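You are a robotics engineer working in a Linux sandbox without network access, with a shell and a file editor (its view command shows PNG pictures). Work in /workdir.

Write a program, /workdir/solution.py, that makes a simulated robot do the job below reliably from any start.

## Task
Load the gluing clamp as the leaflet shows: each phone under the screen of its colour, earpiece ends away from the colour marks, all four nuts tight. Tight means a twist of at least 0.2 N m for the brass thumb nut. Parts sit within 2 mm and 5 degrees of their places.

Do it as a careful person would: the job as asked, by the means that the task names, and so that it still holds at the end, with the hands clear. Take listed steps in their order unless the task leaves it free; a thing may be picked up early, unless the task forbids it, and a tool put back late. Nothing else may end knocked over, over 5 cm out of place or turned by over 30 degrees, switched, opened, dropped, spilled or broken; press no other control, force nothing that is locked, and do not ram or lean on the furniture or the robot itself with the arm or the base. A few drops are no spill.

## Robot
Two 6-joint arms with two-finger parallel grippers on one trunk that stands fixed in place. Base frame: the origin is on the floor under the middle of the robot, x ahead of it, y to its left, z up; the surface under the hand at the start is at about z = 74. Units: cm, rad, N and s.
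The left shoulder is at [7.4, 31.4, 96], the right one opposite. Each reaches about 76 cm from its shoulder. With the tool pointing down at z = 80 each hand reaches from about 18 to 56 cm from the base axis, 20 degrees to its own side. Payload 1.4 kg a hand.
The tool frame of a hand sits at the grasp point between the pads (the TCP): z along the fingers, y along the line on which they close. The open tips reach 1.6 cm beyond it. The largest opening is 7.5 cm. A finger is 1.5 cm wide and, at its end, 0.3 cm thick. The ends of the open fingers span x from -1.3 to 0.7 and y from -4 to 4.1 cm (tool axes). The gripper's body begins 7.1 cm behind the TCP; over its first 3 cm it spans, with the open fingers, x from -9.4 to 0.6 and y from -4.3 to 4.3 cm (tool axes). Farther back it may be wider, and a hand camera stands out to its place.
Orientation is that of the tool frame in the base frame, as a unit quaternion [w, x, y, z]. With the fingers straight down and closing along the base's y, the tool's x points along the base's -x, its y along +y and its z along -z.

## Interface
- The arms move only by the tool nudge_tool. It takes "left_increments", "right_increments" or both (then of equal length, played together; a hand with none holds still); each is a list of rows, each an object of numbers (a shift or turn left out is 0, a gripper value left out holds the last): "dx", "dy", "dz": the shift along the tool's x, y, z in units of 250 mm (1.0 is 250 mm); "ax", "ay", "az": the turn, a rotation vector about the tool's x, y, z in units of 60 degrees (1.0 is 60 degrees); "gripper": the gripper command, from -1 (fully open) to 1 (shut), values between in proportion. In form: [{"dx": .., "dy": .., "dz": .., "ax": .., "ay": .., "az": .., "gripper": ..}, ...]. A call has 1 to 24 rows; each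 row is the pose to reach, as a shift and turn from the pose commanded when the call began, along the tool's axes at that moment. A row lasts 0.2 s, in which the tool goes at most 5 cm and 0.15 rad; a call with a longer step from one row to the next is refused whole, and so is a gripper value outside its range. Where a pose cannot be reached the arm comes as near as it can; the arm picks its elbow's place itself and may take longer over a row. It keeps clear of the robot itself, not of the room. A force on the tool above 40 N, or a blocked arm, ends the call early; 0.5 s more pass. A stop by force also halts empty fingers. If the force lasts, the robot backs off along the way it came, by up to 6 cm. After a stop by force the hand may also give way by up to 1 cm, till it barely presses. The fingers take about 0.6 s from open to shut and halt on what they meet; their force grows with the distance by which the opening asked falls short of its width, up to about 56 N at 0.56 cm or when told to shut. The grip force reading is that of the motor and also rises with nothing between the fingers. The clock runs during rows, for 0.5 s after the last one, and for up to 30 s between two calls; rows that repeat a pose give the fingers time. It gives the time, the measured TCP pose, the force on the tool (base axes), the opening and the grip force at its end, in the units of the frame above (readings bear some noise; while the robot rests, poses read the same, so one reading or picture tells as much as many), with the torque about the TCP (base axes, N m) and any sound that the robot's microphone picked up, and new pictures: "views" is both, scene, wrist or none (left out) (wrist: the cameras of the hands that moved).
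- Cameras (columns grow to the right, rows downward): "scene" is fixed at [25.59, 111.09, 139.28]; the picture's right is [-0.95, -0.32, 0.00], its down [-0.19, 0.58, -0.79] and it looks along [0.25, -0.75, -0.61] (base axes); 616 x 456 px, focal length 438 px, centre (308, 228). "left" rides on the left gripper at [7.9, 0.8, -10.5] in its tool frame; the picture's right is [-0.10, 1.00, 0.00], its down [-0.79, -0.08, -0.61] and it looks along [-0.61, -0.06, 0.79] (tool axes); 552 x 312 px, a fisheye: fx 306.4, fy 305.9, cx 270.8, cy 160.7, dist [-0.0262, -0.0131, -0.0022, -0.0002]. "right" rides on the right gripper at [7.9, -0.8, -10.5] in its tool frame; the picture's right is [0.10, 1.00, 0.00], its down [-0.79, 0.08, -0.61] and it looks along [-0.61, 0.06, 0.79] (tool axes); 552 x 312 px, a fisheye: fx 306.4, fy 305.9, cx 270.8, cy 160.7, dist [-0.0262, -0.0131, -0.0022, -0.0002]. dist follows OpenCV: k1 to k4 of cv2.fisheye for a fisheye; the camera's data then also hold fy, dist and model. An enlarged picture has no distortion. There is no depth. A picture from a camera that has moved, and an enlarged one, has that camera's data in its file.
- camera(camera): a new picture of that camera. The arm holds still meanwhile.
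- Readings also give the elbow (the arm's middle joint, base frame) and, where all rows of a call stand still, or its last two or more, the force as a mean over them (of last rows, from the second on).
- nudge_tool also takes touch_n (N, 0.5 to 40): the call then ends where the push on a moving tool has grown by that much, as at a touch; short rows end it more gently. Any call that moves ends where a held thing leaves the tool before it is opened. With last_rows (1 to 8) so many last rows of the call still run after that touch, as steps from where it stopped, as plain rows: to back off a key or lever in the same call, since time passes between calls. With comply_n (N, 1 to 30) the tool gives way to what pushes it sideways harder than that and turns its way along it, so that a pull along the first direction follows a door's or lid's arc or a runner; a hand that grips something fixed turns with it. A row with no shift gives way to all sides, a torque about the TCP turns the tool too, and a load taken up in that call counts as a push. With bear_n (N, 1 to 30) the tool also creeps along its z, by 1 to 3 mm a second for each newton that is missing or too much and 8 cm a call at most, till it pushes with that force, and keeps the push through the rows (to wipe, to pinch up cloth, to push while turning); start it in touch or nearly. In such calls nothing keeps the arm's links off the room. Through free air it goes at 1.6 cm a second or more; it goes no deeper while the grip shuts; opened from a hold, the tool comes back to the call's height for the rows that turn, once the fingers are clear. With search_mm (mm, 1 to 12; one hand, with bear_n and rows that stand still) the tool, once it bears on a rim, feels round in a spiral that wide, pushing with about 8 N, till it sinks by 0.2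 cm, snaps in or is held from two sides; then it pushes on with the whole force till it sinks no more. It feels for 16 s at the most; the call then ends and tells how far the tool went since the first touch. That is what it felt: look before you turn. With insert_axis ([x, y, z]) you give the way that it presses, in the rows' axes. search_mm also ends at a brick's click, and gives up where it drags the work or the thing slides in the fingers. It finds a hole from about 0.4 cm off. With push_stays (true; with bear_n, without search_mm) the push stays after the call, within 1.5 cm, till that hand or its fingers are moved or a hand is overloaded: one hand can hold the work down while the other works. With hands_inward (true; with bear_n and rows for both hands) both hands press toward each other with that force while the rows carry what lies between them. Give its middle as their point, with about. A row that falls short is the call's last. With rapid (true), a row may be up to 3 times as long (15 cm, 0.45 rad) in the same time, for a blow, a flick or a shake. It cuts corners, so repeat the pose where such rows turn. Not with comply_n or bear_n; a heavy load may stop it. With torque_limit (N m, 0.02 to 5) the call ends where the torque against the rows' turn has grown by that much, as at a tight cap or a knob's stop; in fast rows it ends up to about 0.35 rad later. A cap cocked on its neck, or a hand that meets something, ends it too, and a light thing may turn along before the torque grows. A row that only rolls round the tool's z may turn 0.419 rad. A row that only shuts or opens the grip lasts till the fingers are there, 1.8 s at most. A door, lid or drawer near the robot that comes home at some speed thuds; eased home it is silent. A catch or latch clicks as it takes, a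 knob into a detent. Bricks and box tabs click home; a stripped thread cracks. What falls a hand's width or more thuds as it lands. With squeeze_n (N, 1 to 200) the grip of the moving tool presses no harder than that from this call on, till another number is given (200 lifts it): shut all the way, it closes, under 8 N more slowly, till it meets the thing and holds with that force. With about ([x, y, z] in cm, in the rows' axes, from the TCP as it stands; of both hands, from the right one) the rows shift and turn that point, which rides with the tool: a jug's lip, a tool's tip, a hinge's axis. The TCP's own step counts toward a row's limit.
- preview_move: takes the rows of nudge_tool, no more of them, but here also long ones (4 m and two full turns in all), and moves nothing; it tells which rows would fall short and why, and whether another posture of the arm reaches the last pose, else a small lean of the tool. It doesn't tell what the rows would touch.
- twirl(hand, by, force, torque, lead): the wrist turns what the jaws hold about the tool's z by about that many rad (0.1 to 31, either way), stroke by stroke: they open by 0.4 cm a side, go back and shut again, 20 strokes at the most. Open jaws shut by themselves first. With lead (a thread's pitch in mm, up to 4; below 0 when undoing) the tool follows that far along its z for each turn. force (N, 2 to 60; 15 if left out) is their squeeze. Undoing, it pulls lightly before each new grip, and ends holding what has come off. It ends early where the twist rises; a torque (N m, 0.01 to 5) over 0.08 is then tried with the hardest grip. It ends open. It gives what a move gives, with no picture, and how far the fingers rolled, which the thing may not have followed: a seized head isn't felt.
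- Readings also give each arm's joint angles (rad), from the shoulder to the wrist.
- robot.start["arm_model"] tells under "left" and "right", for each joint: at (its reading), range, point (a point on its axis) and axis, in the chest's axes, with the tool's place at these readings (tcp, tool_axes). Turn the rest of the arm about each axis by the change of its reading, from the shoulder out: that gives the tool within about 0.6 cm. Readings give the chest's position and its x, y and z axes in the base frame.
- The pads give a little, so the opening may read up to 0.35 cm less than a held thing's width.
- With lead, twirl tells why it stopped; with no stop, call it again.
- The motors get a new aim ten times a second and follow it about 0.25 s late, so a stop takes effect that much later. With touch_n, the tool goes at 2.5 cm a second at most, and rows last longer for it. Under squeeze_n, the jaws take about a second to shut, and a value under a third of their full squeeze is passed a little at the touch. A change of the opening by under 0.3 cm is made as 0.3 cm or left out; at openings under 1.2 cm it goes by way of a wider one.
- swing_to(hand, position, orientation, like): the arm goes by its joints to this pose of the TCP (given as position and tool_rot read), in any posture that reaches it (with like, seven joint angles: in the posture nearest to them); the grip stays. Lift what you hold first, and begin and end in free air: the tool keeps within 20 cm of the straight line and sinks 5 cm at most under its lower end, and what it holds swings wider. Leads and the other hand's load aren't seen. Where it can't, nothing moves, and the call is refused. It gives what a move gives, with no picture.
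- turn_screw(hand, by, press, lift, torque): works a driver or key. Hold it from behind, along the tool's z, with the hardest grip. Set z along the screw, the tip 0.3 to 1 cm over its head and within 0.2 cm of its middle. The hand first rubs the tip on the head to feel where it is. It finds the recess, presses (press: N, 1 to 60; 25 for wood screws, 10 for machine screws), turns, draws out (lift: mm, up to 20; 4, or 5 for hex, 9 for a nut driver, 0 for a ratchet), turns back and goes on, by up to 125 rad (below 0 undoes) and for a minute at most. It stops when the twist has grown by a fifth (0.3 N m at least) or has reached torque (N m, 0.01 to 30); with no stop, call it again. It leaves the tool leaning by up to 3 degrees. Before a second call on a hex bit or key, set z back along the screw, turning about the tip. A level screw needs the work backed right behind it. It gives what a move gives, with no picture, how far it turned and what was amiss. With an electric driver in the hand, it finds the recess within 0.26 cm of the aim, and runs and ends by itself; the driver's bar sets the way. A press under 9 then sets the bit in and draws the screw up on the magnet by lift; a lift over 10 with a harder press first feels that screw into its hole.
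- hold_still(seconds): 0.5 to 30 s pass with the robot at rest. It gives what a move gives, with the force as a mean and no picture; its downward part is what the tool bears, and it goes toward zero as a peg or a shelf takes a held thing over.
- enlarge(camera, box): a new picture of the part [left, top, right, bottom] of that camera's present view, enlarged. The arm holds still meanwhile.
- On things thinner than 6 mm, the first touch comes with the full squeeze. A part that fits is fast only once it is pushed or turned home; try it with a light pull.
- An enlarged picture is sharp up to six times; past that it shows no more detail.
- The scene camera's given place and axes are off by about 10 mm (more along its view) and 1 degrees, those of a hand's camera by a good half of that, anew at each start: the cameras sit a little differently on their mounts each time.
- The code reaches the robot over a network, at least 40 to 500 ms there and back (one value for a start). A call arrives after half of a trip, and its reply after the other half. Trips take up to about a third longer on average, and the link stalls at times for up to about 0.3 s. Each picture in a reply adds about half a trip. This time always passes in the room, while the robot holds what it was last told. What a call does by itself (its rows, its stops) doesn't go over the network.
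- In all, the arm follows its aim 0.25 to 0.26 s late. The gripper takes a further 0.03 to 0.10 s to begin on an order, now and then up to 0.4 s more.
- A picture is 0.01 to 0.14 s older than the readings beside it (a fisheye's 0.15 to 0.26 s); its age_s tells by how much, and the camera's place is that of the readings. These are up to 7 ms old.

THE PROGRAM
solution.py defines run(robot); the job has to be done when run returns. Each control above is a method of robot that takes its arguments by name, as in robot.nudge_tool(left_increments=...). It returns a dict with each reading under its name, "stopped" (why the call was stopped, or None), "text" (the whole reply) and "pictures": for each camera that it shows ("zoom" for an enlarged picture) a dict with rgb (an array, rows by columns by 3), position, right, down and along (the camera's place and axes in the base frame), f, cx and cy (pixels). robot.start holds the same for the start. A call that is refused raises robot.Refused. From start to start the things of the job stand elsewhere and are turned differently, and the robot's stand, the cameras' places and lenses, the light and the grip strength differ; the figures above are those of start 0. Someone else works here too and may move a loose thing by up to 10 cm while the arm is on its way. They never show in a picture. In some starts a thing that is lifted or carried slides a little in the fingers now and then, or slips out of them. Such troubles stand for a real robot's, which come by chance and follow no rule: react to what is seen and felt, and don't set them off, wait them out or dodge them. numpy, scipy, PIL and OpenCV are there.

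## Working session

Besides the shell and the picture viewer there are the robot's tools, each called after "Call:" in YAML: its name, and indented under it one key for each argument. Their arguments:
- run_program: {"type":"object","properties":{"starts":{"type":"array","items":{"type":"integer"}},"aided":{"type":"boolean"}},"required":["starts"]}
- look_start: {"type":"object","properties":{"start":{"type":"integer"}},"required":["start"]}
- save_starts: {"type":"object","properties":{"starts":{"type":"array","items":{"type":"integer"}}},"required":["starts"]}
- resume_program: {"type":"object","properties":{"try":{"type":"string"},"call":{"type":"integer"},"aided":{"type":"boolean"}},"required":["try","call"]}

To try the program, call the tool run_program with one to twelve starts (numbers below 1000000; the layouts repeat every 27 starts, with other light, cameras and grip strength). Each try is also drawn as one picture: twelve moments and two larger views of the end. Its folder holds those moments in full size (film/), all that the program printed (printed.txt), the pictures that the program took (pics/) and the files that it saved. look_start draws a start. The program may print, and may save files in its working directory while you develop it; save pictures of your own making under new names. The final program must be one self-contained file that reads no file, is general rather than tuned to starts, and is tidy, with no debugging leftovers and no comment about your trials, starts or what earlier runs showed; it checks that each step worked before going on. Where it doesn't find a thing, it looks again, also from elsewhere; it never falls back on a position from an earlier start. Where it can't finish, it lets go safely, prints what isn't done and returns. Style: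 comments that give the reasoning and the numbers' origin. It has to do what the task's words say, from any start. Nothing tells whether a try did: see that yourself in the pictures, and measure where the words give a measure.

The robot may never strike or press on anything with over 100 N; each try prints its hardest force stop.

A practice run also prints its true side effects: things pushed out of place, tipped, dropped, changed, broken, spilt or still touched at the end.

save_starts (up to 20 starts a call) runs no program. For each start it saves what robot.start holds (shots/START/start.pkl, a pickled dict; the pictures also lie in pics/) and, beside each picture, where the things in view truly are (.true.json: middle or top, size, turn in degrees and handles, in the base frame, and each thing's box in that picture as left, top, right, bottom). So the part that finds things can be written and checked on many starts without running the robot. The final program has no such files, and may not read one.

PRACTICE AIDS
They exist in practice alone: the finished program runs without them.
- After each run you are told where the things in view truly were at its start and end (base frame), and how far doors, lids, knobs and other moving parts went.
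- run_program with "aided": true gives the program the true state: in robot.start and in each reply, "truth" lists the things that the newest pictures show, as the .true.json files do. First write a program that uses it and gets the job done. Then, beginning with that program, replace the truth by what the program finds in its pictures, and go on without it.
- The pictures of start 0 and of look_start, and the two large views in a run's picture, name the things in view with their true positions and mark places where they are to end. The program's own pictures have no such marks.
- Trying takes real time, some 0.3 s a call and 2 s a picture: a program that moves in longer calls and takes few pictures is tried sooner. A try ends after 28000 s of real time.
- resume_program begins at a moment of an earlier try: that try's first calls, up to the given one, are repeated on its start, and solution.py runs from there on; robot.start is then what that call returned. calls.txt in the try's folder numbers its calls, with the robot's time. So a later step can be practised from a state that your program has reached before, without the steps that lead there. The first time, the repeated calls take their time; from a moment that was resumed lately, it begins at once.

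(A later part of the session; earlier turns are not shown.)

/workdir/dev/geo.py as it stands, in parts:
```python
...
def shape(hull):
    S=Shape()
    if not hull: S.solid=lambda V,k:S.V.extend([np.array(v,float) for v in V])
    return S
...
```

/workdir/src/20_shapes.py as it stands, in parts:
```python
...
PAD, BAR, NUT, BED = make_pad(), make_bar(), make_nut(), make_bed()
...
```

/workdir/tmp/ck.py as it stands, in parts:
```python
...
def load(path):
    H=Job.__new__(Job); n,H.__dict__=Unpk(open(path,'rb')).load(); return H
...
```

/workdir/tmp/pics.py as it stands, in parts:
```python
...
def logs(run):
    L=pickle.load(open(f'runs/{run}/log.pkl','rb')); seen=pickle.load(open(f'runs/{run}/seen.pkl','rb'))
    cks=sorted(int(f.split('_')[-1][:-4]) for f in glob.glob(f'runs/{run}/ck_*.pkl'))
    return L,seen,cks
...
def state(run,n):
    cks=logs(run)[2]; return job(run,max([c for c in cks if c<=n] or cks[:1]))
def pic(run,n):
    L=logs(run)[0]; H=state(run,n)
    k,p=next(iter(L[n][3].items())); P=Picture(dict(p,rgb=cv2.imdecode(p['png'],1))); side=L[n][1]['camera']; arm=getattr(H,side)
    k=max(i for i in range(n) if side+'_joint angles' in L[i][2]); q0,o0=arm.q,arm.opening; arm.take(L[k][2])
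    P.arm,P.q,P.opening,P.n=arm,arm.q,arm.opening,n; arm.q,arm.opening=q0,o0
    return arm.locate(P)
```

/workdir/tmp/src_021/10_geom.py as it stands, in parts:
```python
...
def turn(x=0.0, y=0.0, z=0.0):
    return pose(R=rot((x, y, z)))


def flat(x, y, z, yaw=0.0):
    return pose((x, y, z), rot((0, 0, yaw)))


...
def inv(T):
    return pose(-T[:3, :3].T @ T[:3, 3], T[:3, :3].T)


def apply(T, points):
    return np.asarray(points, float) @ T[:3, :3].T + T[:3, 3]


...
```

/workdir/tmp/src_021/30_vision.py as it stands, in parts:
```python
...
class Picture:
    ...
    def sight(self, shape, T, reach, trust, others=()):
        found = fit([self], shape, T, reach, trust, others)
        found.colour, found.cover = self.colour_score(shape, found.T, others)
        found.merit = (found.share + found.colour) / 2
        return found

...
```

```bash
cd /workdir; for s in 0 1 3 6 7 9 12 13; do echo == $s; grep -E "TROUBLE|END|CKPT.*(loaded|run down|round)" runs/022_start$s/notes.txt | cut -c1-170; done
```

```text
== 0
[806 1360] TROUBLE the left arm stopped: ["row 1 (row 1: the arm would meet the robot's body; short by 0.4 cm and 0.0 rad)"]
[875 1475] CKPT 875 loaded
[905 1546] END real 2166 cpu 165
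== 1
[638 1149] TROUBLE the left arm stopped: ["row 3 (row 3: the arm would meet the robot's body; short by 0.5 cm and 0.0 rad)"]
[774 1375] TROUBLE the left arm stopped: ["row 1 (row 1: the arm would meet the robot's body; short by 1.1 cm and 0.0 rad)"]
[782 1391] TROUBLE the left arm stopped: ["row 2 (row 2: the arm would meet the robot's body; short by 2.7 cm and 0.017 rad)"]
[790 1408] TROUBLE the left arm stopped: ["row 2 (row 2: the arm would meet the robot's body; short by 1.8 cm and 0.017 rad)"]
[798 1426] TROUBLE the left arm stopped: ["row 2 (row 2: the arm would meet the robot's body; short by 2.0 cm and 0.017 rad)"]
[806 1444] TROUBLE the left arm stopped: ["row 2 (row 2: the arm would meet the robot's body; short by 2.1 cm and 0.017 rad)"]
[806 1444] END real 1919 cpu 135
== 3
[309 584] TROUBLE the fingers missed the gold screen
[566 1005] TROUBLE the platen does not lie between the fingers as planned
[575 1025] TROUBLE the platen does not lie between the fingers as planned
[583 1044] TROUBLE the platen does not lie between the fingers as planned
[591 1063] TROUBLE the platen does not lie between the fingers as planned
[607 1094] TROUBLE the platen does not lie between the fingers as planned
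[615 1113] TROUBLE the platen does not lie between the fingers as planned
[615 1113] END real 1514 cpu 156
== 6
[828 1376] TROUBLE the left arm stopped: stopped in row 3 (left hand): the arm was blocked; the commanded pose is now the measured one
[916 1500] TROUBLE the left arm stopped: stopped in row 3 (left hand): the arm was blocked; the commanded pose is now the measured one
[979 1588] TROUBLE the left arm stopped: stopped in row 3 (left hand): the arm was blocked; the commanded pose is now the measured one
[1048 1689] TROUBLE the fingers did not get down beside the bar
[1064 1713] TROUBLE the fingers did not get down beside the bar
[1084 1742] TROUBLE the fingers did not get down beside the bar
[1084 1742] END real 2319 cpu 195
== 7
[139 315] TROUBLE the left arm stopped: stopped in row 6 (left hand): the held thing left the tool; the commanded pose is now the measured one
[163 353] TROUBLE the fingers did not get down beside the blue phone
[892 1574] CKPT 892 loaded
[1017 1866] CKPT 1017 run down
[1137 2136] CKPT 1137 run down
[1278 2462] CKPT 1278 run down
[1390 2733] END real 3830 cpu 214
== 9
[339 604] TROUBLE the pad was not where it had been seen
[381 702] TROUBLE the left arm does not reach [64.90 71.00 75.40]
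[539 1001] TROUBLE the platen was not where it had been seen
[553 1036] TROUBLE the platen was not where it had been seen
[567 1067] TROUBLE the platen does not lie between the fingers as planned
[581 1102] TROUBLE the platen does not lie between the fingers as planned
[596 1140] TROUBLE the platen was not where it had been seen
[610 1175] TROUBLE the platen was not where it had been seen
[610 1175] END real 1485 cpu 151
== 12
[370 656] TROUBLE the fingers missed the gold screen
[812 1392] TROUBLE the left arm stopped: stopped in row 3 (left hand): the arm was blocked; the commanded pose is now the measured one
[982 1718] TROUBLE the bar does not go onto its studs
[1244 2356] TROUBLE no hold is found for the bar
[1389 2601] TROUBLE no hold is found for the bar
[1474 2816] TROUBLE no hold is found for the bar
[1498 2872] TROUBLE no hold is found for the bar
[1498 2872] END real 3590 cpu 406
== 13
[739 1235] TROUBLE the fingers did not get down beside the bar
[755 1269] TROUBLE the bar does not lie between the fingers as planned
[775 1304] TROUBLE the platen is not made out in the fingers
[868 1425] TROUBLE the fingers did not get down beside the bar
[906 1520] TROUBLE the left arm stopped: stopped in row 6 (left hand): the force on the tool passed its limit at 67 N (the readings are from after the stop); the commande
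[964 1616] TROUBLE the left arm stopped: stopped in row 2 (left hand): the force on the tool passed its limit at 57 N (the readings are from after the stop); the commande
[964 1616] END real 2294 cpu 192
```

```bash
cd /workdir; cat tools/n.sh; grep -nE "STROKE|TWIST|NUT " runs/022_start7/notes.txt | cut -c1-150 | head -150
```

```text
#!/bin/bash
# n.sh RUN [from to] : notes without the bulk
f=/workdir/runs/$1/notes.txt
if [ -z "$2" ]; then grep -E "PLAN|RELAY|RAKE|TROUBLE|END|Error|STROKE" $f | cut -c1-${W:-130}
else awk -v a=$2 -v b=$3 '/^\[[0-9]+ [0-9]+\]/{n=substr($1,2)+0} n>=a&&n<=b' $f | grep -vE "${X:-spot\?|pulse|CKPT| go (left|right)}" | cut -c1-${W:-150}; fi
1635:[892 1574] STROKE [ 3.57 13.29  5.76] -12.52 8.00 [ 85.94 -85.94]
1638:[895 1582] NUT 0.95 123 [ 0.07 -0.16  5.84]
1641:[897 1585] NUT 0.91 117 [ 0.03 -0.11  5.75]
1645:[902 1601] NUT 0.93 120 [ 0.02 -0.12  5.75]
1647:[906 1612] TWIST 1 10 0.08 9.00
1650:[911 1622] NUT 0.89 115 [ 0.02 -0.12  5.71]
1652:[915 1634] TWIST 2 10 0.02 10.70
1655:[920 1643] NUT 0.92 119 [ 0.03 -0.12  5.64]
1657:[924 1654] TWIST 3 10 0.05 8.80
1660:[929 1664] NUT 0.85 110 [ 0.03 -0.10  5.56]
1662:[933 1675] TWIST 4 10 0.06 10.90
1665:[938 1685] NUT 0.93 120 [ 0.03 -0.14  5.52]
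1667:[942 1696] TWIST 5 10 0.05 13.70
1670:[947 1705] NUT 0.94 121 [ 0.03 -0.13  5.47]
1672:[951 1716] TWIST 6 10 0.00 6.60
1675:[956 1726] NUT 0.91 117 [ 0.03 -0.11  5.39]
1677:[960 1737] TWIST 7 10 0.01 8.00
1680:[965 1747] NUT 0.91 117 [ 0.03 -0.11  5.35]
1682:[969 1759] TWIST 8 10 0.03 10.40
1685:[974 1768] NUT 0.92 119 [ 0.03 -0.11  5.29]
1687:[978 1780] TWIST 9 10 0.10 10.70
1690:[983 1789] NUT 0.93 120 [ 0.03 -0.10  5.21]
1692:[987 1800] TWIST 10 10 0.05 8.40
1695:[992 1810] NUT 0.88 113 [ 0.03 -0.11  5.17]
1697:[996 1821] TWIST 11 10 0.01 9.00
1700:[1001 1830] NUT 0.91 118 [ 0.02 -0.10  5.10]
1702:[1005 1841] TWIST 12 10 0.06 12.90
1705:[1010 1851] NUT 0.91 117 [ 0.03 -0.16  5.06]
1707:[1014 1861] TWIST 13 10 0.05 10.50
1710:[1017 1866] STROKE [  3.49 -13.24   5.76] -9.79 29.00 [ 57.30 -57.30]
1714:[1021 1874] NUT 0.89 105 [-0.05 -0.03  5.71]
1717:[1023 1878] NUT 0.92 110 [-0.00  0.01  5.61]
1721:[1026 1889] NUT 0.91 113 [-0.02 -0.03  5.61]
1723:[1029 1898] TWIST 1 10 0.03 12.50
1726:[1033 1905] NUT 0.93 115 [-0.01 -0.01  5.60]
1728:[1036 1914] TWIST 2 10 0.02 10.80
1731:[1040 1921] NUT 0.96 115 [-0.01  0.01  5.55]
1733:[1043 1929] TWIST 3 10 0.04 12.30
1736:[1047 1936] NUT 0.95 114 [-0.01  0.02  5.51]
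1738:[1050 1944] TWIST 4 10 0.03 12.50
1741:[1054 1951] NUT 0.97 117 [-0.01  0.01  5.49]
1743:[1057 1960] TWIST 5 10 0.03 13.20
1746:[1061 1967] NUT 0.93 112 [-0.02 -0.01  5.44]
1748:[1064 1975] TWIST 6 10 0.06 10.00
1751:[1068 1982] NUT 0.93 113 [0.00 0.02 5.40]
1753:[1071 1991] TWIST 7 10 0.03 12.10
1756:[1075 1998] NUT 0.94 114 [-0.02  0.01  5.37]
1758:[1078 2006] TWIST 8 10 0.05 6.40
1761:[1082 2013] NUT 0.94 114 [-0.01  0.01  5.31]
1763:[1085 2022] TWIST 9 10 0.01 6.70
1766:[1089 2029] NUT 0.96 116 [-0.01  0.02  5.26]
1768:[1092 2037] TWIST 10 10 0.04 13.80
1771:[1096 2044] NUT 0.94 114 [-0.01  0.02  5.23]
1773:[1099 2053] TWIST 11 10 0.01 11.70
1776:[1103 2060] NUT 0.91 109 [-0.01  0.01  5.19]
1778:[1106 2069] TWIST 12 10 -0.05 6.40
1781:[1110 2076] NUT 0.91 109 [-0.01  0.02  5.15]
1783:[1113 2085] TWIST 13 10 0.04 11.80
1786:[1117 2092] NUT 0.93 113 [-0.03  0.01  5.12]
1788:[1120 2100] TWIST 14 10 0.01 5.50
1791:[1124 2108] NUT 0.96 115 [-0.02  0.01  5.09]
1793:[1127 2116] TWIST 15 10 -0.01 6.50
1796:[1131 2123] NUT 0.94 114 [-0.01  0.01  5.04]
1798:[1134 2131] TWIST 16 10 0.01 9.50
1801:[1137 2136] STROKE [-3.64 13.31  5.77] -12.71 0.00 [ 85.94 -85.94]
1804:[1140 2145] NUT 0.95 124 [ 0.00 -0.07  5.67]
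1808:[1143 2149] NUT 0.94 120 [-0.03 -0.08  5.80]
1813:[1149 2166] NUT 0.92 117 [-0.00 -0.05  5.83]
1815:[1153 2178] TWIST 1 10 0.03 10.90
1818:[1158 2188] NUT 0.89 113 [ 0.05 -0.06  5.76]
1820:[1162 2200] TWIST 2 10 0.03 7.60
1823:[1167 2209] NUT 0.86 109 [ 0.11 -0.09  5.62]
1825:[1171 2221] TWIST 3 10 0.03 10.00
1829:[1177 2230] NUT 0.91 116 [ 0.02 -0.10  5.69]
1831:[1181 2243] TWIST 4 10 0.05 11.60
1835:[1187 2252] NUT 0.91 115 [ 0.02 -0.06  5.59]
1837:[1191 2265] TWIST 5 10 0.03 7.90
1840:[1196 2274] NUT 0.91 115 [ 0.04 -0.07  5.52]
1842:[1200 2286] TWIST 6 10 0.05 10.10
1846:[1206 2295] NUT 0.89 113 [ 0.01 -0.05  5.48]
1848:[1210 2308] TWIST 7 10 0.06 9.90
1852:[1216 2318] NUT 0.91 116 [ 0.01 -0.05  5.42]
1854:[1220 2331] TWIST 8 10 0.02 12.00
1857:[1225 2340] NUT 0.87 111 [ 0.02 -0.06  5.34]
1859:[1229 2352] TWIST 9 10 0.04 9.80
1862:[1234 2361] NUT 0.89 113 [ 0.10 -0.07  5.20]
1864:[1238 2373] TWIST 10 10 0.05 10.60
1867:[1243 2383] NUT 0.91 116 [ 0.05 -0.11  5.11]
1869:[1247 2394] TWIST 11 10 0.05 6.50
1872:[1252 2404] NUT 0.94 118 [-0.01 -0.13  5.14]
1874:[1256 2415] TWIST 12 10 0.04 9.30
1878:[1262 2425] NUT 0.94 120 [-0.02 -0.10  5.15]
1880:[1266 2437] TWIST 13 10 0.02 12.40
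1883:[1271 2446] NUT 0.87 110 [ 0.09 -0.09  4.97]
1885:[1275 2458] TWIST 14 10 0.08 9.90
1888:[1278 2462] STROKE [ -3.68 -13.25   5.73] -12.62 8.00 [ 85.94 -85.94]
1891:[1281 2471] NUT 0.94 121 [-0.06 -0.04  5.80]
1894:[1283 2474] NUT 0.89 115 [-0.05 -0.02  5.75]
1898:[1288 2490] NUT 0.90 116 [-0.03 -0.00  5.73]
1900:[1292 2501] TWIST 1 10 0.08 12.00
1903:[1297 2511] NUT 0.88 113 [-0.05 -0.05  5.66]
1905:[1301 2522] TWIST 2 10 0.03 7.30
1908:[1306 2532] NUT 0.87 112 [-0.05 -0.05  5.60]
1910:[1310 2543] TWIST 3 10 0.07 13.40
1913:[1315 2553] NUT 0.90 116 [-0.04 -0.04  5.52]
1915:[1319 2565] TWIST 4 10 0.05 8.30
1918:[1324 2574] NUT 0.88 114 [-0.05 -0.05  5.49]
1920:[1328 2586] TWIST 5 10 0.07 10.50
1923:[1333 2596] NUT 0.91 118 [-0.05 -0.06  5.45]
1925:[1337 2608] TWIST 6 10 0.08 12.10
1928:[1342 2618] NUT 0.89 115 [-0.04 -0.03  5.38]
1930:[1346 2629] TWIST 7 10 0.08 10.90
1933:[1351 2638] NUT 0.91 118 [-0.05 -0.05  5.35]
1935:[1355 2650] TWIST 8 10 0.08 12.60
1938:[1360 2660] NUT 0.91 117 [-0.04 -0.03  5.33]
1940:[1364 2671] TWIST 9 10 0.07 11.60
1943:[1369 2681] NUT 0.90 116 [-0.06 -0.06  5.34]
1945:[1373 2693] TWIST 10 10 0.02 11.00
1948:[1378 2702] NUT 0.92 119 [-0.06 -0.06  5.33]
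1950:[1382 2714] TWIST 11 10 0.07 12.70
1953:[1387 2724] NUT 0.90 116 [-0.05 -0.05  5.32]
```

```bash
cd /workdir; W=200 tools/n.sh 022_start7 1355 1400; echo; W=200 tools/n.sh 022_start0 875 910
```

```text
[1355 2650] arc [ 0.01 -0.29  0.18 -0.78 -0.32  0.07] [5.1, -2.5, -0.9] [-0.01, -0.04, 0.13] 2.51
[1355 2650] TWIST 8 10 0.08 12.60
[1359 2660] arc [-0.31  0.12  0.15 -0.11  0.44  0.09] [4.0, -1.9, -0.7] [-0.05, -0.01, -0.06] 3.93
[1360 2660]   bed 0.61 230 [ 0.02 -0.00  0.04  0.00 -0.00 -0.00] [0.01 0.02 0.02]
[1360 2660] NUT 0.91 117 [-0.04 -0.03  5.33]
[1364 2671] arc [ 0.03 -0.22  0.25 -1.00 -0.54  0.09] [5.1, -3.5, 0.3] [0.01, 0.05, 0.12] 2.51
[1364 2671] TWIST 9 10 0.07 11.60
[1368 2681] arc [-0.08  0.05  0.10 -0.40  0.13 -0.21] [4.3, -1.4, -0.8] [-0.02, 0.0, -0.07] 3.93
[1369 2681]   bed 0.63 237 [ 0.03 -0.02 -0.04 -0.00 -0.00  0.00] [0.01 0.02 0.02]
[1369 2681] NUT 0.90 116 [-0.06 -0.06  5.34]
[1373 2693] arc [ 0.05 -0.09  0.28 -0.45 -0.23  0.19] [3.9, -3.1, -2.3] [0.01, -0.07, 0.07] 2.54
[1373 2693] TWIST 10 10 0.02 11.00
[1377 2702] arc [-0.15  0.09  0.04 -0.15 -0.01 -0.15] [5.1, -3.1, -1.3] [-0.05, 0.0, -0.06] 3.93
[1378 2702]   bed 0.60 229 [-0.03  0.02  0.01  0.00  0.00  0.00] [0.01 0.02 0.02]
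[1378 2702] NUT 0.92 119 [-0.06 -0.06  5.33]
[1382 2714] arc [-0.08 -0.39  0.17 -0.94  0.05  0.44] [5.8, -3.5, -0.7] [-0.02, -0.05, 0.12] 2.44
[1382 2714] TWIST 11 10 0.07 12.70
[1386 2724] arc [-0.23  0.21 -0.03 -0.05  0.40 -0.03] [4.6, -2.0, -0.2] [-0.09, 0.0, -0.06] 3.86
[1387 2724]   bed 0.61 233 [-0.01 -0.01  0.00  0.00 -0.00 -0.00] [0.01 0.02 0.02]
[1387 2724] NUT 0.90 116 [-0.05 -0.05  5.32]
Traceback (most recent call last):
  File "solution.py", line 2085, in run
    try: (globals().get('experiment') or real_run)(LOG)
         ~~~~~~~~~~~~~~~~~~~~~~~~~~~~~~~~~~~~~~~~~^^^^^
  File "solution.py", line 2095, in experiment
    J.tighten()
    ~~~~~~~~~^^
  File "solution.py", line 1789, in tighten
    self.wind(nut, 3.0, 10, lambda twist: twist > 0.15 or nut.seat[2, 3] < NUT_DOWN + 0.15)
    ~~~~~~~~~^^^^^^^^^^^^^^^^^^^^^^^^^^^^^^^^^^^^^^^^^^^^^^^^^^^^^^^^^^^^^^^^^^^^^^^^^^^^^^
  File "solution.py", line 1777, in wind
    twist = swing(yaws, 1.12) - idle
            ~~~~~^^^^^^^^^^^^
  File "solution.py", line 1760, in swing
    arm.play(aims + aims[-1:] * 3)
    ~~~~~~~~^^^^^^^^^^^^^^^^^^^^^^
  File "solution.py", line 801, in play
    raise Trouble(f'the {self.side} arm stopped: {fault}')
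<run_path>.Trouble: the left arm stopped: stopped in row 22 (left hand): the held thing left the tool; the commanded pose is now the measured one
[1390 2733] END real 3830 cpu 214

[875 1475]   bed 0.89 321 [ 0.02  0.13 -0.08  0.00  0.01 -0.00] [0.01 0.01 0.02]
[875 1475] INSPECT platen 0.60 0.56 0.47 38 [ 0.01  0.01 -0.00 -0.00  0.00 -0.02]
[875 1475] INSPECT platen 0.59 0.45 0.55 38 [ 0.03 -0.01  0.00  0.00  0.00 -0.24]
[875 1475] INSPECT platen 0.62 0.64 0.46 35 [-0.05 -0.02 -0.00  0.00 -0.00 -0.39]
[875 1475] STROKE [ 3.56 13.29  5.77] -12.49 8.00 [ 85.94 -85.94]
[878 1482]   bed 0.71 65 [ 0.07  0.25 -0.14  0.02 -0.00 -0.00] [0.06 0.03 0.14]
[878 1482] NUT 0.91 118 [ 0.07 -0.07  5.83]
[880 1485]   bed 0.57 59 [-0.08 -0.09 -0.04 -0.00  0.00 -0.00] [0.05 0.02 0.15]
[880 1485] NUT 0.84 109 [ 0.07 -0.06  5.78]
[882 1493] arc [ 0.25  0.05  0.27  0.02 -0.55 -0.02] [5.8, 2.0, -1.1] [0.04, -0.04, 0.03] 3.90
[884 1500] arc [ 0.27  0.04  0.24  0.08 -0.48 -0.03] [7.0, 2.7, -0.3] [-0.05, -0.05, -0.04] 3.90
[885 1500]   bed 0.67 67 [0.12 0.01 0.15 0.01 0.01 0.00] [0.05 0.02 0.16]
[885 1500] NUT 0.88 113 [ 0.03 -0.04  5.81]
[889 1511] arc [ 0.21 -0.15  0.54 -0.45 -0.51  0.32] [6.3, 2.0, 0.8] [0.02, 0.03, 0.06] 2.38
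[889 1511] TWIST 1 10 0.03 10.90
[893 1520] arc [ 0.02 -0.07  0.26 -0.15  0.14 -0.03] [7.2, 1.5, 0.2] [0.0, 0.0, -0.04] 3.86
[894 1520]   bed 0.62 63 [ 0.02  0.03  0.01  0.00 -0.01 -0.00] [0.05 0.02 0.15]
[894 1520] NUT 0.91 117 [ 0.06 -0.04  5.74]
[898 1532] arc [ 0.15 -0.12  0.30 -0.39 -0.14  0.04] [6.7, 2.6, 0.2] [0.03, 0.05, 0.08] 2.46
[898 1532] TWIST 2 10 0.05 10.40
[902 1541] arc [ 0.02 -0.03  0.26 -0.01  0.12 -0.09] [4.5, 1.7, 0.4] [-0.01, -0.02, -0.07] 3.94
[903 1541]   bed 0.60 58 [-0.08 -0.01 -0.00 -0.00  0.00 -0.00] [0.05 0.02 0.15]
[903 1541] NUT 0.98 126 [ 0.06 -0.06  5.69]
Traceback (most recent call last):
  File "solution.py", line 2085, in run
    try: (globals().get('experiment') or real_run)(LOG)
         ~~~~~~~~~~~~~~~~~~~~~~~~~~~~~~~~~~~~~~~~~^^^^^
  File "solution.py", line 2095, in experiment
    J.tighten()
    ~~~~~~~~~^^
  File "solution.py", line 1789, in tighten
    self.wind(nut, 3.0, 10, lambda twist: twist > 0.15 or nut.seat[2, 3] < NUT_DOWN + 0.15)
    ~~~~~~~~~^^^^^^^^^^^^^^^^^^^^^^^^^^^^^^^^^^^^^^^^^^^^^^^^^^^^^^^^^^^^^^^^^^^^^^^^^^^^^^
  File "solution.py", line 1775, in wind
    raise Trouble('the fingers missed a nut')
<run_path>.Trouble: the fingers missed a nut
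[905 1546] END real 2166 cpu 165
```

```bash
cd /workdir; cat > tools/calls.py <<'E'
import sys,pickle,numpy as np
L=pickle.load(open(f'/workdir/runs/{sys.argv[1]}/log.pkl','rb'))
for i in range(int(sys.argv[2]),min(int(sys.argv[3])+1,len(L))):
    n,k,r,p=L[i]
    side='right' if 'right_increments' in k or k.get('hand')=='right' or k.get('camera')=='right' else 'left'
    rows=k.get(side+'_increments')
    o={a:b for a,b in k.items() if 'increments' not in a}
    s=f"{i} {n} t{r.get('time_s',0):.1f} real{r.get('real',0):.1f}"
    if rows: s+=f" rows{len(rows)} g={rows[-1].get('gripper')}"
    if side+'_position' in r: s+=f" p{r[side+'_position']} F{r[side+'_ft_force']} M{r[side+'_moment']} o{r[side+'_opening']} gf{r[side+'_grip_force']}"
    extra={a:b for a,b in r.items() if not a.startswith(('left_','right_','chest')) and a not in('time_s','real') and b}
    print(s,o if n!='swing_to' else '',extra or '')
E
python3 tools/calls.py 022_start0 894 905 | cut -c1-260; python3 tools/calls.py 022_start7 1378 1390 | cut -c1-330
```

```text
894 enlarge t0.0 real0.8 {'camera': 'left', 'box': [115, 0, 427, 312]} 
895 nudge_tool t1522.2 real1.1 rows1 g=None p[55.71, 43.99, 82.93] F[-1.6, -1.6, -0.2] M[-0.01, 0.01, 0.01] o3.86 gf0.0 {} {"left joints allow a turn about the tool's z of": [0.349, -0.349]}
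896 nudge_tool t1524.4 real2.7 rows1 g=1.0 p[55.74, 44.03, 82.95] F[-3.0, -1.1, 0.6] M[0.01, -0.02, 0.0] o2.46 gf11.1 {'squeeze_n': 10} {"left joints allow a turn about the tool's z of": [0.349, -0.349]}
897 nudge_tool t1529.9 real12.3 rows24 g=None p[54.97, 43.98, 82.83] F[6.3, 2.5, -0.7] M[0.04, 0.07, 0.04] o2.46 gf10.3 {} {"left joints allow a turn about the tool's z of": [0.873, -0.873]}
898 nudge_tool t1531.8 real3.9 rows6 g=None p[54.99, 44.2, 82.83] F[6.7, 2.6, 0.2] M[0.03, 0.05, 0.08] o2.46 gf10.4 {} {"left joints allow a turn about the tool's z of": [0.524, -0.524]}
899 nudge_tool t1532.6 real1.9 rows1 g=None p[54.93, 44.22, 82.71] F[-4.2, -1.9, -0.4] M[0.03, 0.0, -0.01] o2.46 gf10.4 {} {"left joints allow a turn about the tool's z of": [0.524, -0.524]}
900 nudge_tool t1533.7 real1.4 rows1 g=-0.040000000000000036 p[54.99, 44.28, 82.77] F[-1.9, 0.1, -0.5] M[0.0, 0.01, 0.0] o3.94 gf0.0 {'squeeze_n': 200} {"left joints allow a turn about the tool's z of": [0.524, -0.524]}
901 nudge_tool t1539.2 real3.5 rows24 g=None p[55.72, 44.1, 83.04] F[6.5, 2.1, -0.7] M[0.0, -0.04, -0.03] o3.94 gf0.1 {} {"left joints allow a turn about the tool's z of": [0.524, -0.698]}
902 nudge_tool t1540.8 real1.0 rows5 g=None p[55.75, 44.18, 83.04] F[4.5, 1.7, 0.4] M[-0.01, -0.02, -0.07] o3.94 gf0.0 {} {"left joints allow a turn about the tool's z of": [0.349, -0.349]}
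903 enlarge t0.0 real0.8 {'camera': 'left', 'box': [115, 0, 427, 312]} 
904 nudge_tool t1542.7 real1.1 rows1 g=None p[55.97, 44.16, 83.36] F[-3.4, -0.9, -1.0] M[0.0, 0.02, -0.02] o3.94 gf0.0 {} {"left joints allow a turn about the tool's z of": [0.349, -0.349]}
905 nudge_tool t1545.8 real4.1 rows1 g=1.0 p[55.81, 44.09, 83.44] F[-0.7, -0.1, -0.4] M[0.03, 0.03, 0.0] o0.0 gf0.1 {'squeeze_n': 10} {"left joints allow a turn about the tool's z of": [0.349, -0.349]}
1378 enlarge t0.0 real1.0 {'camera': 'left', 'box': [115, 0, 427, 312]} 
1379 nudge_tool t2704.2 real0.9 rows1 g=None p[48.23, 6.76, 81.95] F[2.7, -1.4, -0.7] M[-0.01, 0.04, 0.0] o3.93 gf0.0 {} {"left joints allow a turn about the tool's z of": [3.665, -0.524]}
1380 nudge_tool t2706.2 real2.9 rows1 g=1.0 p[48.34, 6.68, 81.85] F[2.1, -2.5, -0.7] M[0.02, 0.02, 0.02] o2.48 gf9.7 {'squeeze_n': 10} {"left joints allow a turn about the tool's z of": [3.665, -0.524]}
1381 nudge_tool t2712.2 real15.2 rows24 g=None p[47.9, 7.26, 82.2] F[5.7, -3.5, -1.0] M[0.01, -0.04, 0.18] o2.41 gf9.8 {} {"left joints allow a turn about the tool's z of": [0.873, -3.316]}
1382 nudge_tool t2714.0 real5.3 rows5 g=None p[47.98, 7.4, 82.2] F[5.8, -3.5, -0.7] M[-0.02, -0.05, 0.12] o2.44 gf12.7 {} {"left joints allow a turn about the tool's z of": [0.524, -3.491]}
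1383 nudge_tool t2714.9 real2.8 rows1 g=None p[48.06, 7.39, 82.16] F[4.3, -2.1, 0.7] M[0.03, 0.0, 0.07] o2.44 gf12.0 {} {"left joints allow a turn about the tool's z of": [0.524, -3.491]}
1384 nudge_tool t2716.1 real1.8 rows1 g=-0.040000000000000036 p[48.06, 7.4, 82.15] F[4.0, -2.7, 0.5] M[0.03, 0.03, -0.01] o3.86 gf0.0 {'squeeze_n': 200} {"left joints allow a turn about the tool's z of": [0.524, -3.491]}
1385 nudge_tool t2721.6 real3.1 rows24 g=None p[47.92, 6.81, 81.93] F[4.6, -3.6, -1.0] M[-0.06, -0.05, -0.02] o3.86 gf0.0 {} {"left joints allow a turn about the tool's z of": [3.316, -0.873]}
1386 nudge_tool t2723.6 real1.1 rows6 g=None p[48.16, 6.97, 81.89] F[4.6, -2.0, -0.2] M[-0.09, 0.0, -0.06] o3.86 gf0.1 {} {"left joints allow a turn about the tool's z of": [1.222, -0.349]}
1387 enlarge t0.0 real0.8 {'camera': 'left', 'box': [115, 0, 427, 312]} 
1388 nudge_tool t2725.6 real1.0 rows1 g=None p[48.11, 6.88, 81.85] F[3.7, -2.8, -0.2] M[0.01, -0.04, 0.03] o3.86 gf0.0 {} {"left joints allow a turn about the tool's z of": [1.396, -0.524]}
1389 nudge_tool t2727.4 real2.9 rows1 g=1.0 p[48.4, 6.7, 81.86] F[5.0, -2.7, 2.2] M[-0.03, 0.01, 0.01] o2.54 gf10.0 {'squeeze_n': 10} {"left joints allow a turn about the tool's z of": [1.396, -0.524]}
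1390 nudge_tool t2733.1 real13.0 rows24 g=None p[48.46, 5.42, 82.31] F[0.9, -0.6, -0.3] M[-0.02, 0.05, -0.04] o0.0 gf0.1 {} {'stopped': 'stopped in row 22 (left hand): the held thing left the tool; the commanded pose is now the measured one', "left joints allow a turn about the tool's z of": [1.047, -2.967], 'stopped in row 22 (
```

```bash
cd /workdir; cat tools/lp.py; python3 tools/lp.py 022_start7 3 0.9 1342 1351 1360 1369 1378 1387
```

```text
"usage: lp.py run cols scale idx...  : montage of logged pictures -> tmp/a.png (idx 'all' or a:b)"
import sys,pickle,numpy as np,cv2,glob
run,cols,sc=sys.argv[1],int(sys.argv[2]),float(sys.argv[3])
L=pickle.load(open(f'/workdir/runs/{run}/log.pkl','rb')); ims=[]; idx=[]
for a in sys.argv[4:]:
    idx+=list(range(len(L))) if a=='all' else list(range(int(a.split(':')[0]),min(len(L),int(a.split(':')[1])+1))) if ':' in a else [int(a)]
for i in idx:
    for k,p in L[i][3].items():
        im=p['rgb'] if 'rgb' in p else cv2.imdecode(p['png'],1)
        im=cv2.resize(np.asarray(im),None,fx=sc,fy=sc,interpolation=cv2.INTER_AREA if sc<1 else cv2.INTER_CUBIC).copy()
        cv2.putText(im,f'{i} {k}',(4,14),0,.5,(255,255,0),1); ims.append(im)
rows=[]
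for r in range(0,len(ims),cols):
    R=ims[r:r+cols]; h=max(i.shape[0] for i in R)
    rows.append(np.hstack([np.pad(i,((0,h-i.shape[0]),(0,0),(0,0))) for i in R]))
w=max(r.shape[1] for r in rows)
cv2.imwrite('/workdir/tmp/a.png',np.vstack([np.pad(r,((0,0),(0,w-r.shape[1]),(0,0))) for r in rows])[...,::-1])
```

View /workdir/tmp/a.png

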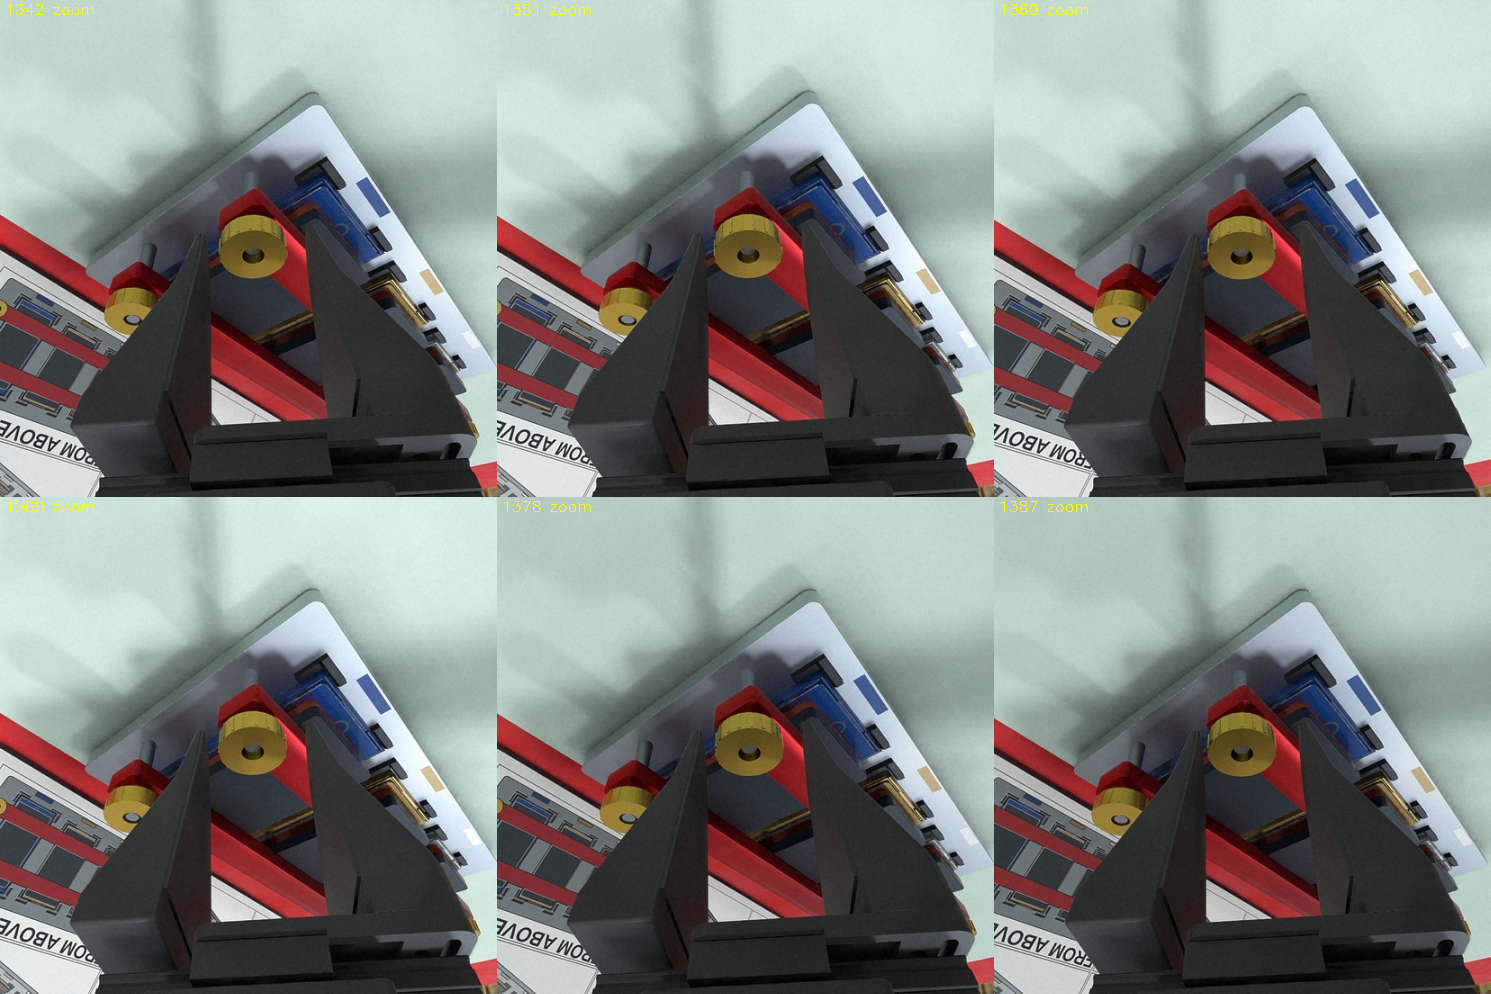

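```bash
cd /workdir; cat tmp/pics.py tmp/ck.py; python3 tools/lp.py 022_start7 3 0.9 1225 1243 1262 1271 1281 1324
```

```text
exec(open('tmp/ck.py').read())
from functools import lru_cache
@lru_cache(20)
def logs(run):
    L=pickle.load(open(f'runs/{run}/log.pkl','rb')); seen=pickle.load(open(f'runs/{run}/seen.pkl','rb'))
    cks=sorted(int(f.split('_')[-1][:-4]) for f in glob.glob(f'runs/{run}/ck_*.pkl'))
    return L,seen,cks
@lru_cache(50)
def job(run,n): return load(f'runs/{run}/ck_{n}.pkl')
def state(run,n):
    cks=logs(run)[2]; return job(run,max([c for c in cks if c<=n] or cks[:1]))
def pic(run,n):
    L=logs(run)[0]; H=state(run,n)
    k,p=next(iter(L[n][3].items())); P=Picture(dict(p,rgb=cv2.imdecode(p['png'],1))); side=L[n][1]['camera']; arm=getattr(H,side)
    k=max(i for i in range(n) if side+'_joint angles' in L[i][2]); q0,o0=arm.q,arm.opening; arm.take(L[k][2])
    P.arm,P.q,P.opening,P.n=arm,arm.q,arm.opening,n; arm.q,arm.opening=q0,o0
    return arm.locate(P)
exec(open('dev/common.py').read())
exec(open('dev/wrap.py').read())
def note(*a): print(*[('%.2f' % x if isinstance(x, (float, np.floating)) else x) for x in a])
def shown(*a): pass
def load(path):
    H=Job.__new__(Job); n,H.__dict__=Unpk(open(path,'rb')).load(); return H
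MOST=3
```

View /workdir/tmp/a.png

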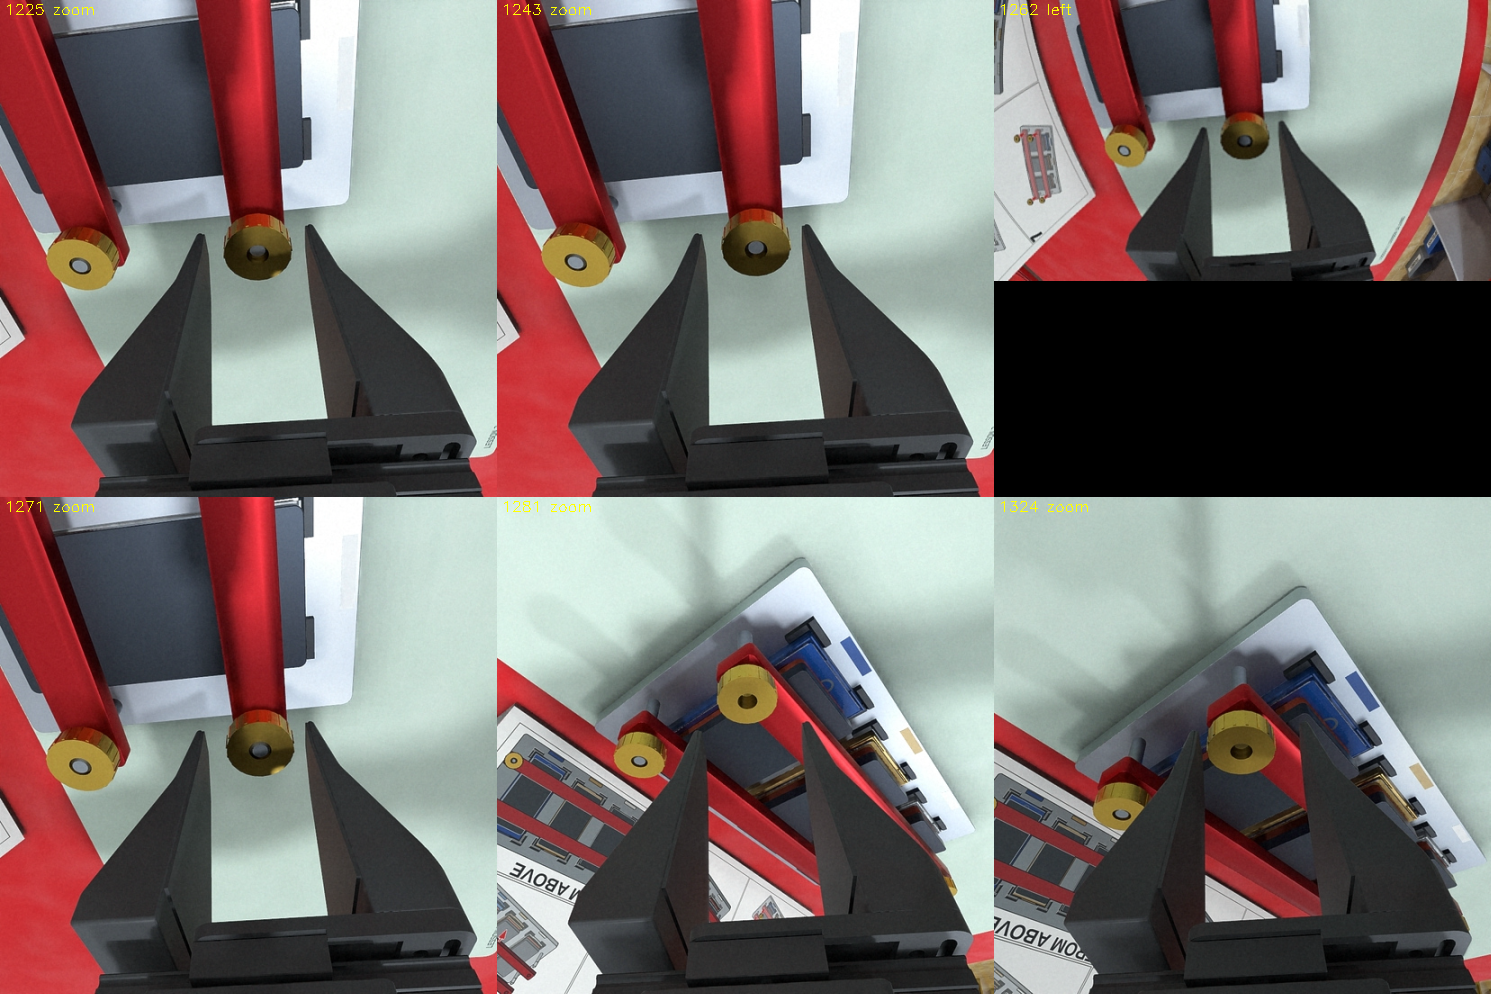

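```bash
cd /workdir; cat > tmp/bt.py <<'E'
exec(open('tmp/pics.py').read())
np.set_printoptions(precision=2)
run=sys.argv[1]; L,seen,cks=logs(run)
for n in map(int,sys.argv[2:]):
    P=pic(run,n); H=state(run,n)
    s=[x for x in seen if x[0]==n and x[1]=='bed']
    if not s: continue
    B=P.T@s[-1][2]; out=f'{n} bed {s[-1][3]:.2f}'
    others=[(t.shape.solids[0],B@t.seat) for t in H.things if t.shape is NUT]
    for side in (-1,1):
        r=max((P.sight(BAR,B@flat(side*3.6,0,3.52,np.pi/2)@turn(y=a),0.2,(0.05,0.3,0.03,0.01),others) for a in (-.02,0,.02)),key=lambda s:s.share)
        T=inv(B)@r.T
        out+=f' | bar{side} {r.share:.2f} n{r.count} ends {apply(T,[(-13.3,0,0),(13.3,0,0)])[:,2]} roll {T[2,1]*57:.1f}'
    print(out)
E
timeout 500 python3 tmp/bt.py 022_start7 $(grep -E "NUT " runs/022_start7/notes.txt | sed 's/\[\([0-9]*\) .*/\1/' | awk 'NR%3==0||($1>1230&&$1<1300)')
```

```text
902 bed 0.68 | bar-1 0.96 n70 ends [3.12 3.55] roll -0.1 | bar1 1.00 n97 ends [3.69 3.58] roll -0.0
929 bed 0.65 | bar-1 0.97 n73 ends [3.10 3.56] roll -0.1 | bar1 0.98 n94 ends [3.75 3.56] roll -0.1
956 bed 0.69 | bar-1 0.97 n71 ends [3.08 3.55] roll 0.1 | bar1 0.97 n94 ends [3.66 3.59] roll 0.0
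983 bed 0.72 | bar-1 0.99 n76 ends [3.08 3.56] roll -0.1 | bar1 0.92 n94 ends [3.55 3.63] roll -0.0
1010 bed 0.71 | bar-1 0.96 n72 ends [2.92 3.53] roll 0.1 | bar1 0.91 n98 ends [3.59 3.58] roll 0.0
1026 bed 0.88 | bar-1 0.81 n43 ends [3.59 3.46] roll 0.5 | bar1 0.73 n100 ends [3.58 3.53] roll 0.4
1047 bed 0.93 | bar-1 0.79 n42 ends [3.60 3.36] roll 0.5 | bar1 0.73 n100 ends [3.58 3.45] roll 0.3
1068 bed 0.89 | bar-1 0.87 n47 ends [3.59 3.37] roll 0.6 | bar1 0.71 n97 ends [3.59 3.43] roll 0.3
1089 bed 0.91 | bar-1 0.69 n36 ends [3.58 3.34] roll 0.3 | bar1 0.62 n83 ends [3.60 3.46] roll -1.3
1110 bed 0.89 | bar-1 0.75 n39 ends [3.58 3.33] roll 0.2 | bar1 0.63 n84 ends [3.62 3.42] roll -0.8
1131 bed 0.89 | bar-1 0.69 n34 ends [3.59 3.35] roll 0.3 | bar1 0.64 n85 ends [3.63 3.40] roll -1.0
1149 bed 0.63 | bar-1 1.00 n47 ends [3.31 3.68] roll -0.0 | bar1 1.00 n65 ends [3.29 3.55] roll 0.2
1177 bed 0.64 | bar-1 1.00 n47 ends [3.31 3.71] roll -0.1 | bar1 0.98 n64 ends [3.35 3.53] roll 0.1
1206 bed 0.64 | bar-1 1.00 n48 ends [3.76 3.58] roll -0.0 | bar1 0.98 n64 ends [3.36 3.54] roll 0.1
1234 bed 0.50 | bar-1 1.00 n80 ends [3.59 3.62] roll -0.1 | bar1 1.00 n73 ends [3.40 3.47] roll 0.5
1243 bed 0.51 | bar-1 1.00 n79 ends [3.26 3.58] roll -0.0 | bar1 1.00 n73 ends [2.97 3.44] roll 0.4
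1252 bed 0.51 | bar-1 0.95 n78 ends [3.59 3.63] roll 0.1 | bar1 1.00 n73 ends [2.91 3.51] roll -0.0
1262 bed 0.70 | bar-1 0.96 n49 ends [3.29 3.72] roll -0.0 | bar1 1.00 n66 ends [3.30 3.55] roll 0.2
1271 bed 0.53 | bar-1 0.96 n79 ends [3.54 3.61] roll -0.1 | bar1 1.00 n74 ends [3.32 3.47] roll 0.3
1281 bed 0.63 | bar-1 0.57 n52 ends [4.02 3.26] roll 0.1 | bar1 0.96 n106 ends [3.61 3.40] roll -0.1
1283 bed 0.58 | bar-1 0.32 n13 ends [3.96 3.26] roll -0.0 | bar1 0.62 n60 ends [3.60 3.38] roll 0.1
1288 bed 0.61 | bar-1 0.29 n12 ends [3.91 3.29] roll -0.1 | bar1 0.61 n57 ends [3.60 3.39] roll 0.1
1297 bed 0.59 | bar-1 0.49 n21 ends [4.11 3.36] roll -0.1 | bar1 0.61 n58 ends [3.63 3.39] roll 0.1
1306 bed 0.66 | bar-1 0.48 n20 ends [4.02 3.43] roll -0.1 | bar1 0.62 n58 ends [3.66 3.36] roll 0.0
1333 bed 0.62 | bar-1 0.81 n35 ends [4.04 3.20] roll 0.1 | bar1 0.63 n59 ends [3.64 3.39] roll 0.1
1360 bed 0.61 | bar-1 0.96 n43 ends [3.95 3.25] roll 0.2 | bar1 0.65 n60 ends [3.65 3.38] roll 0.1
1387 bed 0.61 | bar-1 0.98 n43 ends [3.90 3.31] roll 0.2 | bar1 0.66 n59 ends [3.63 3.42] roll 0.1
```

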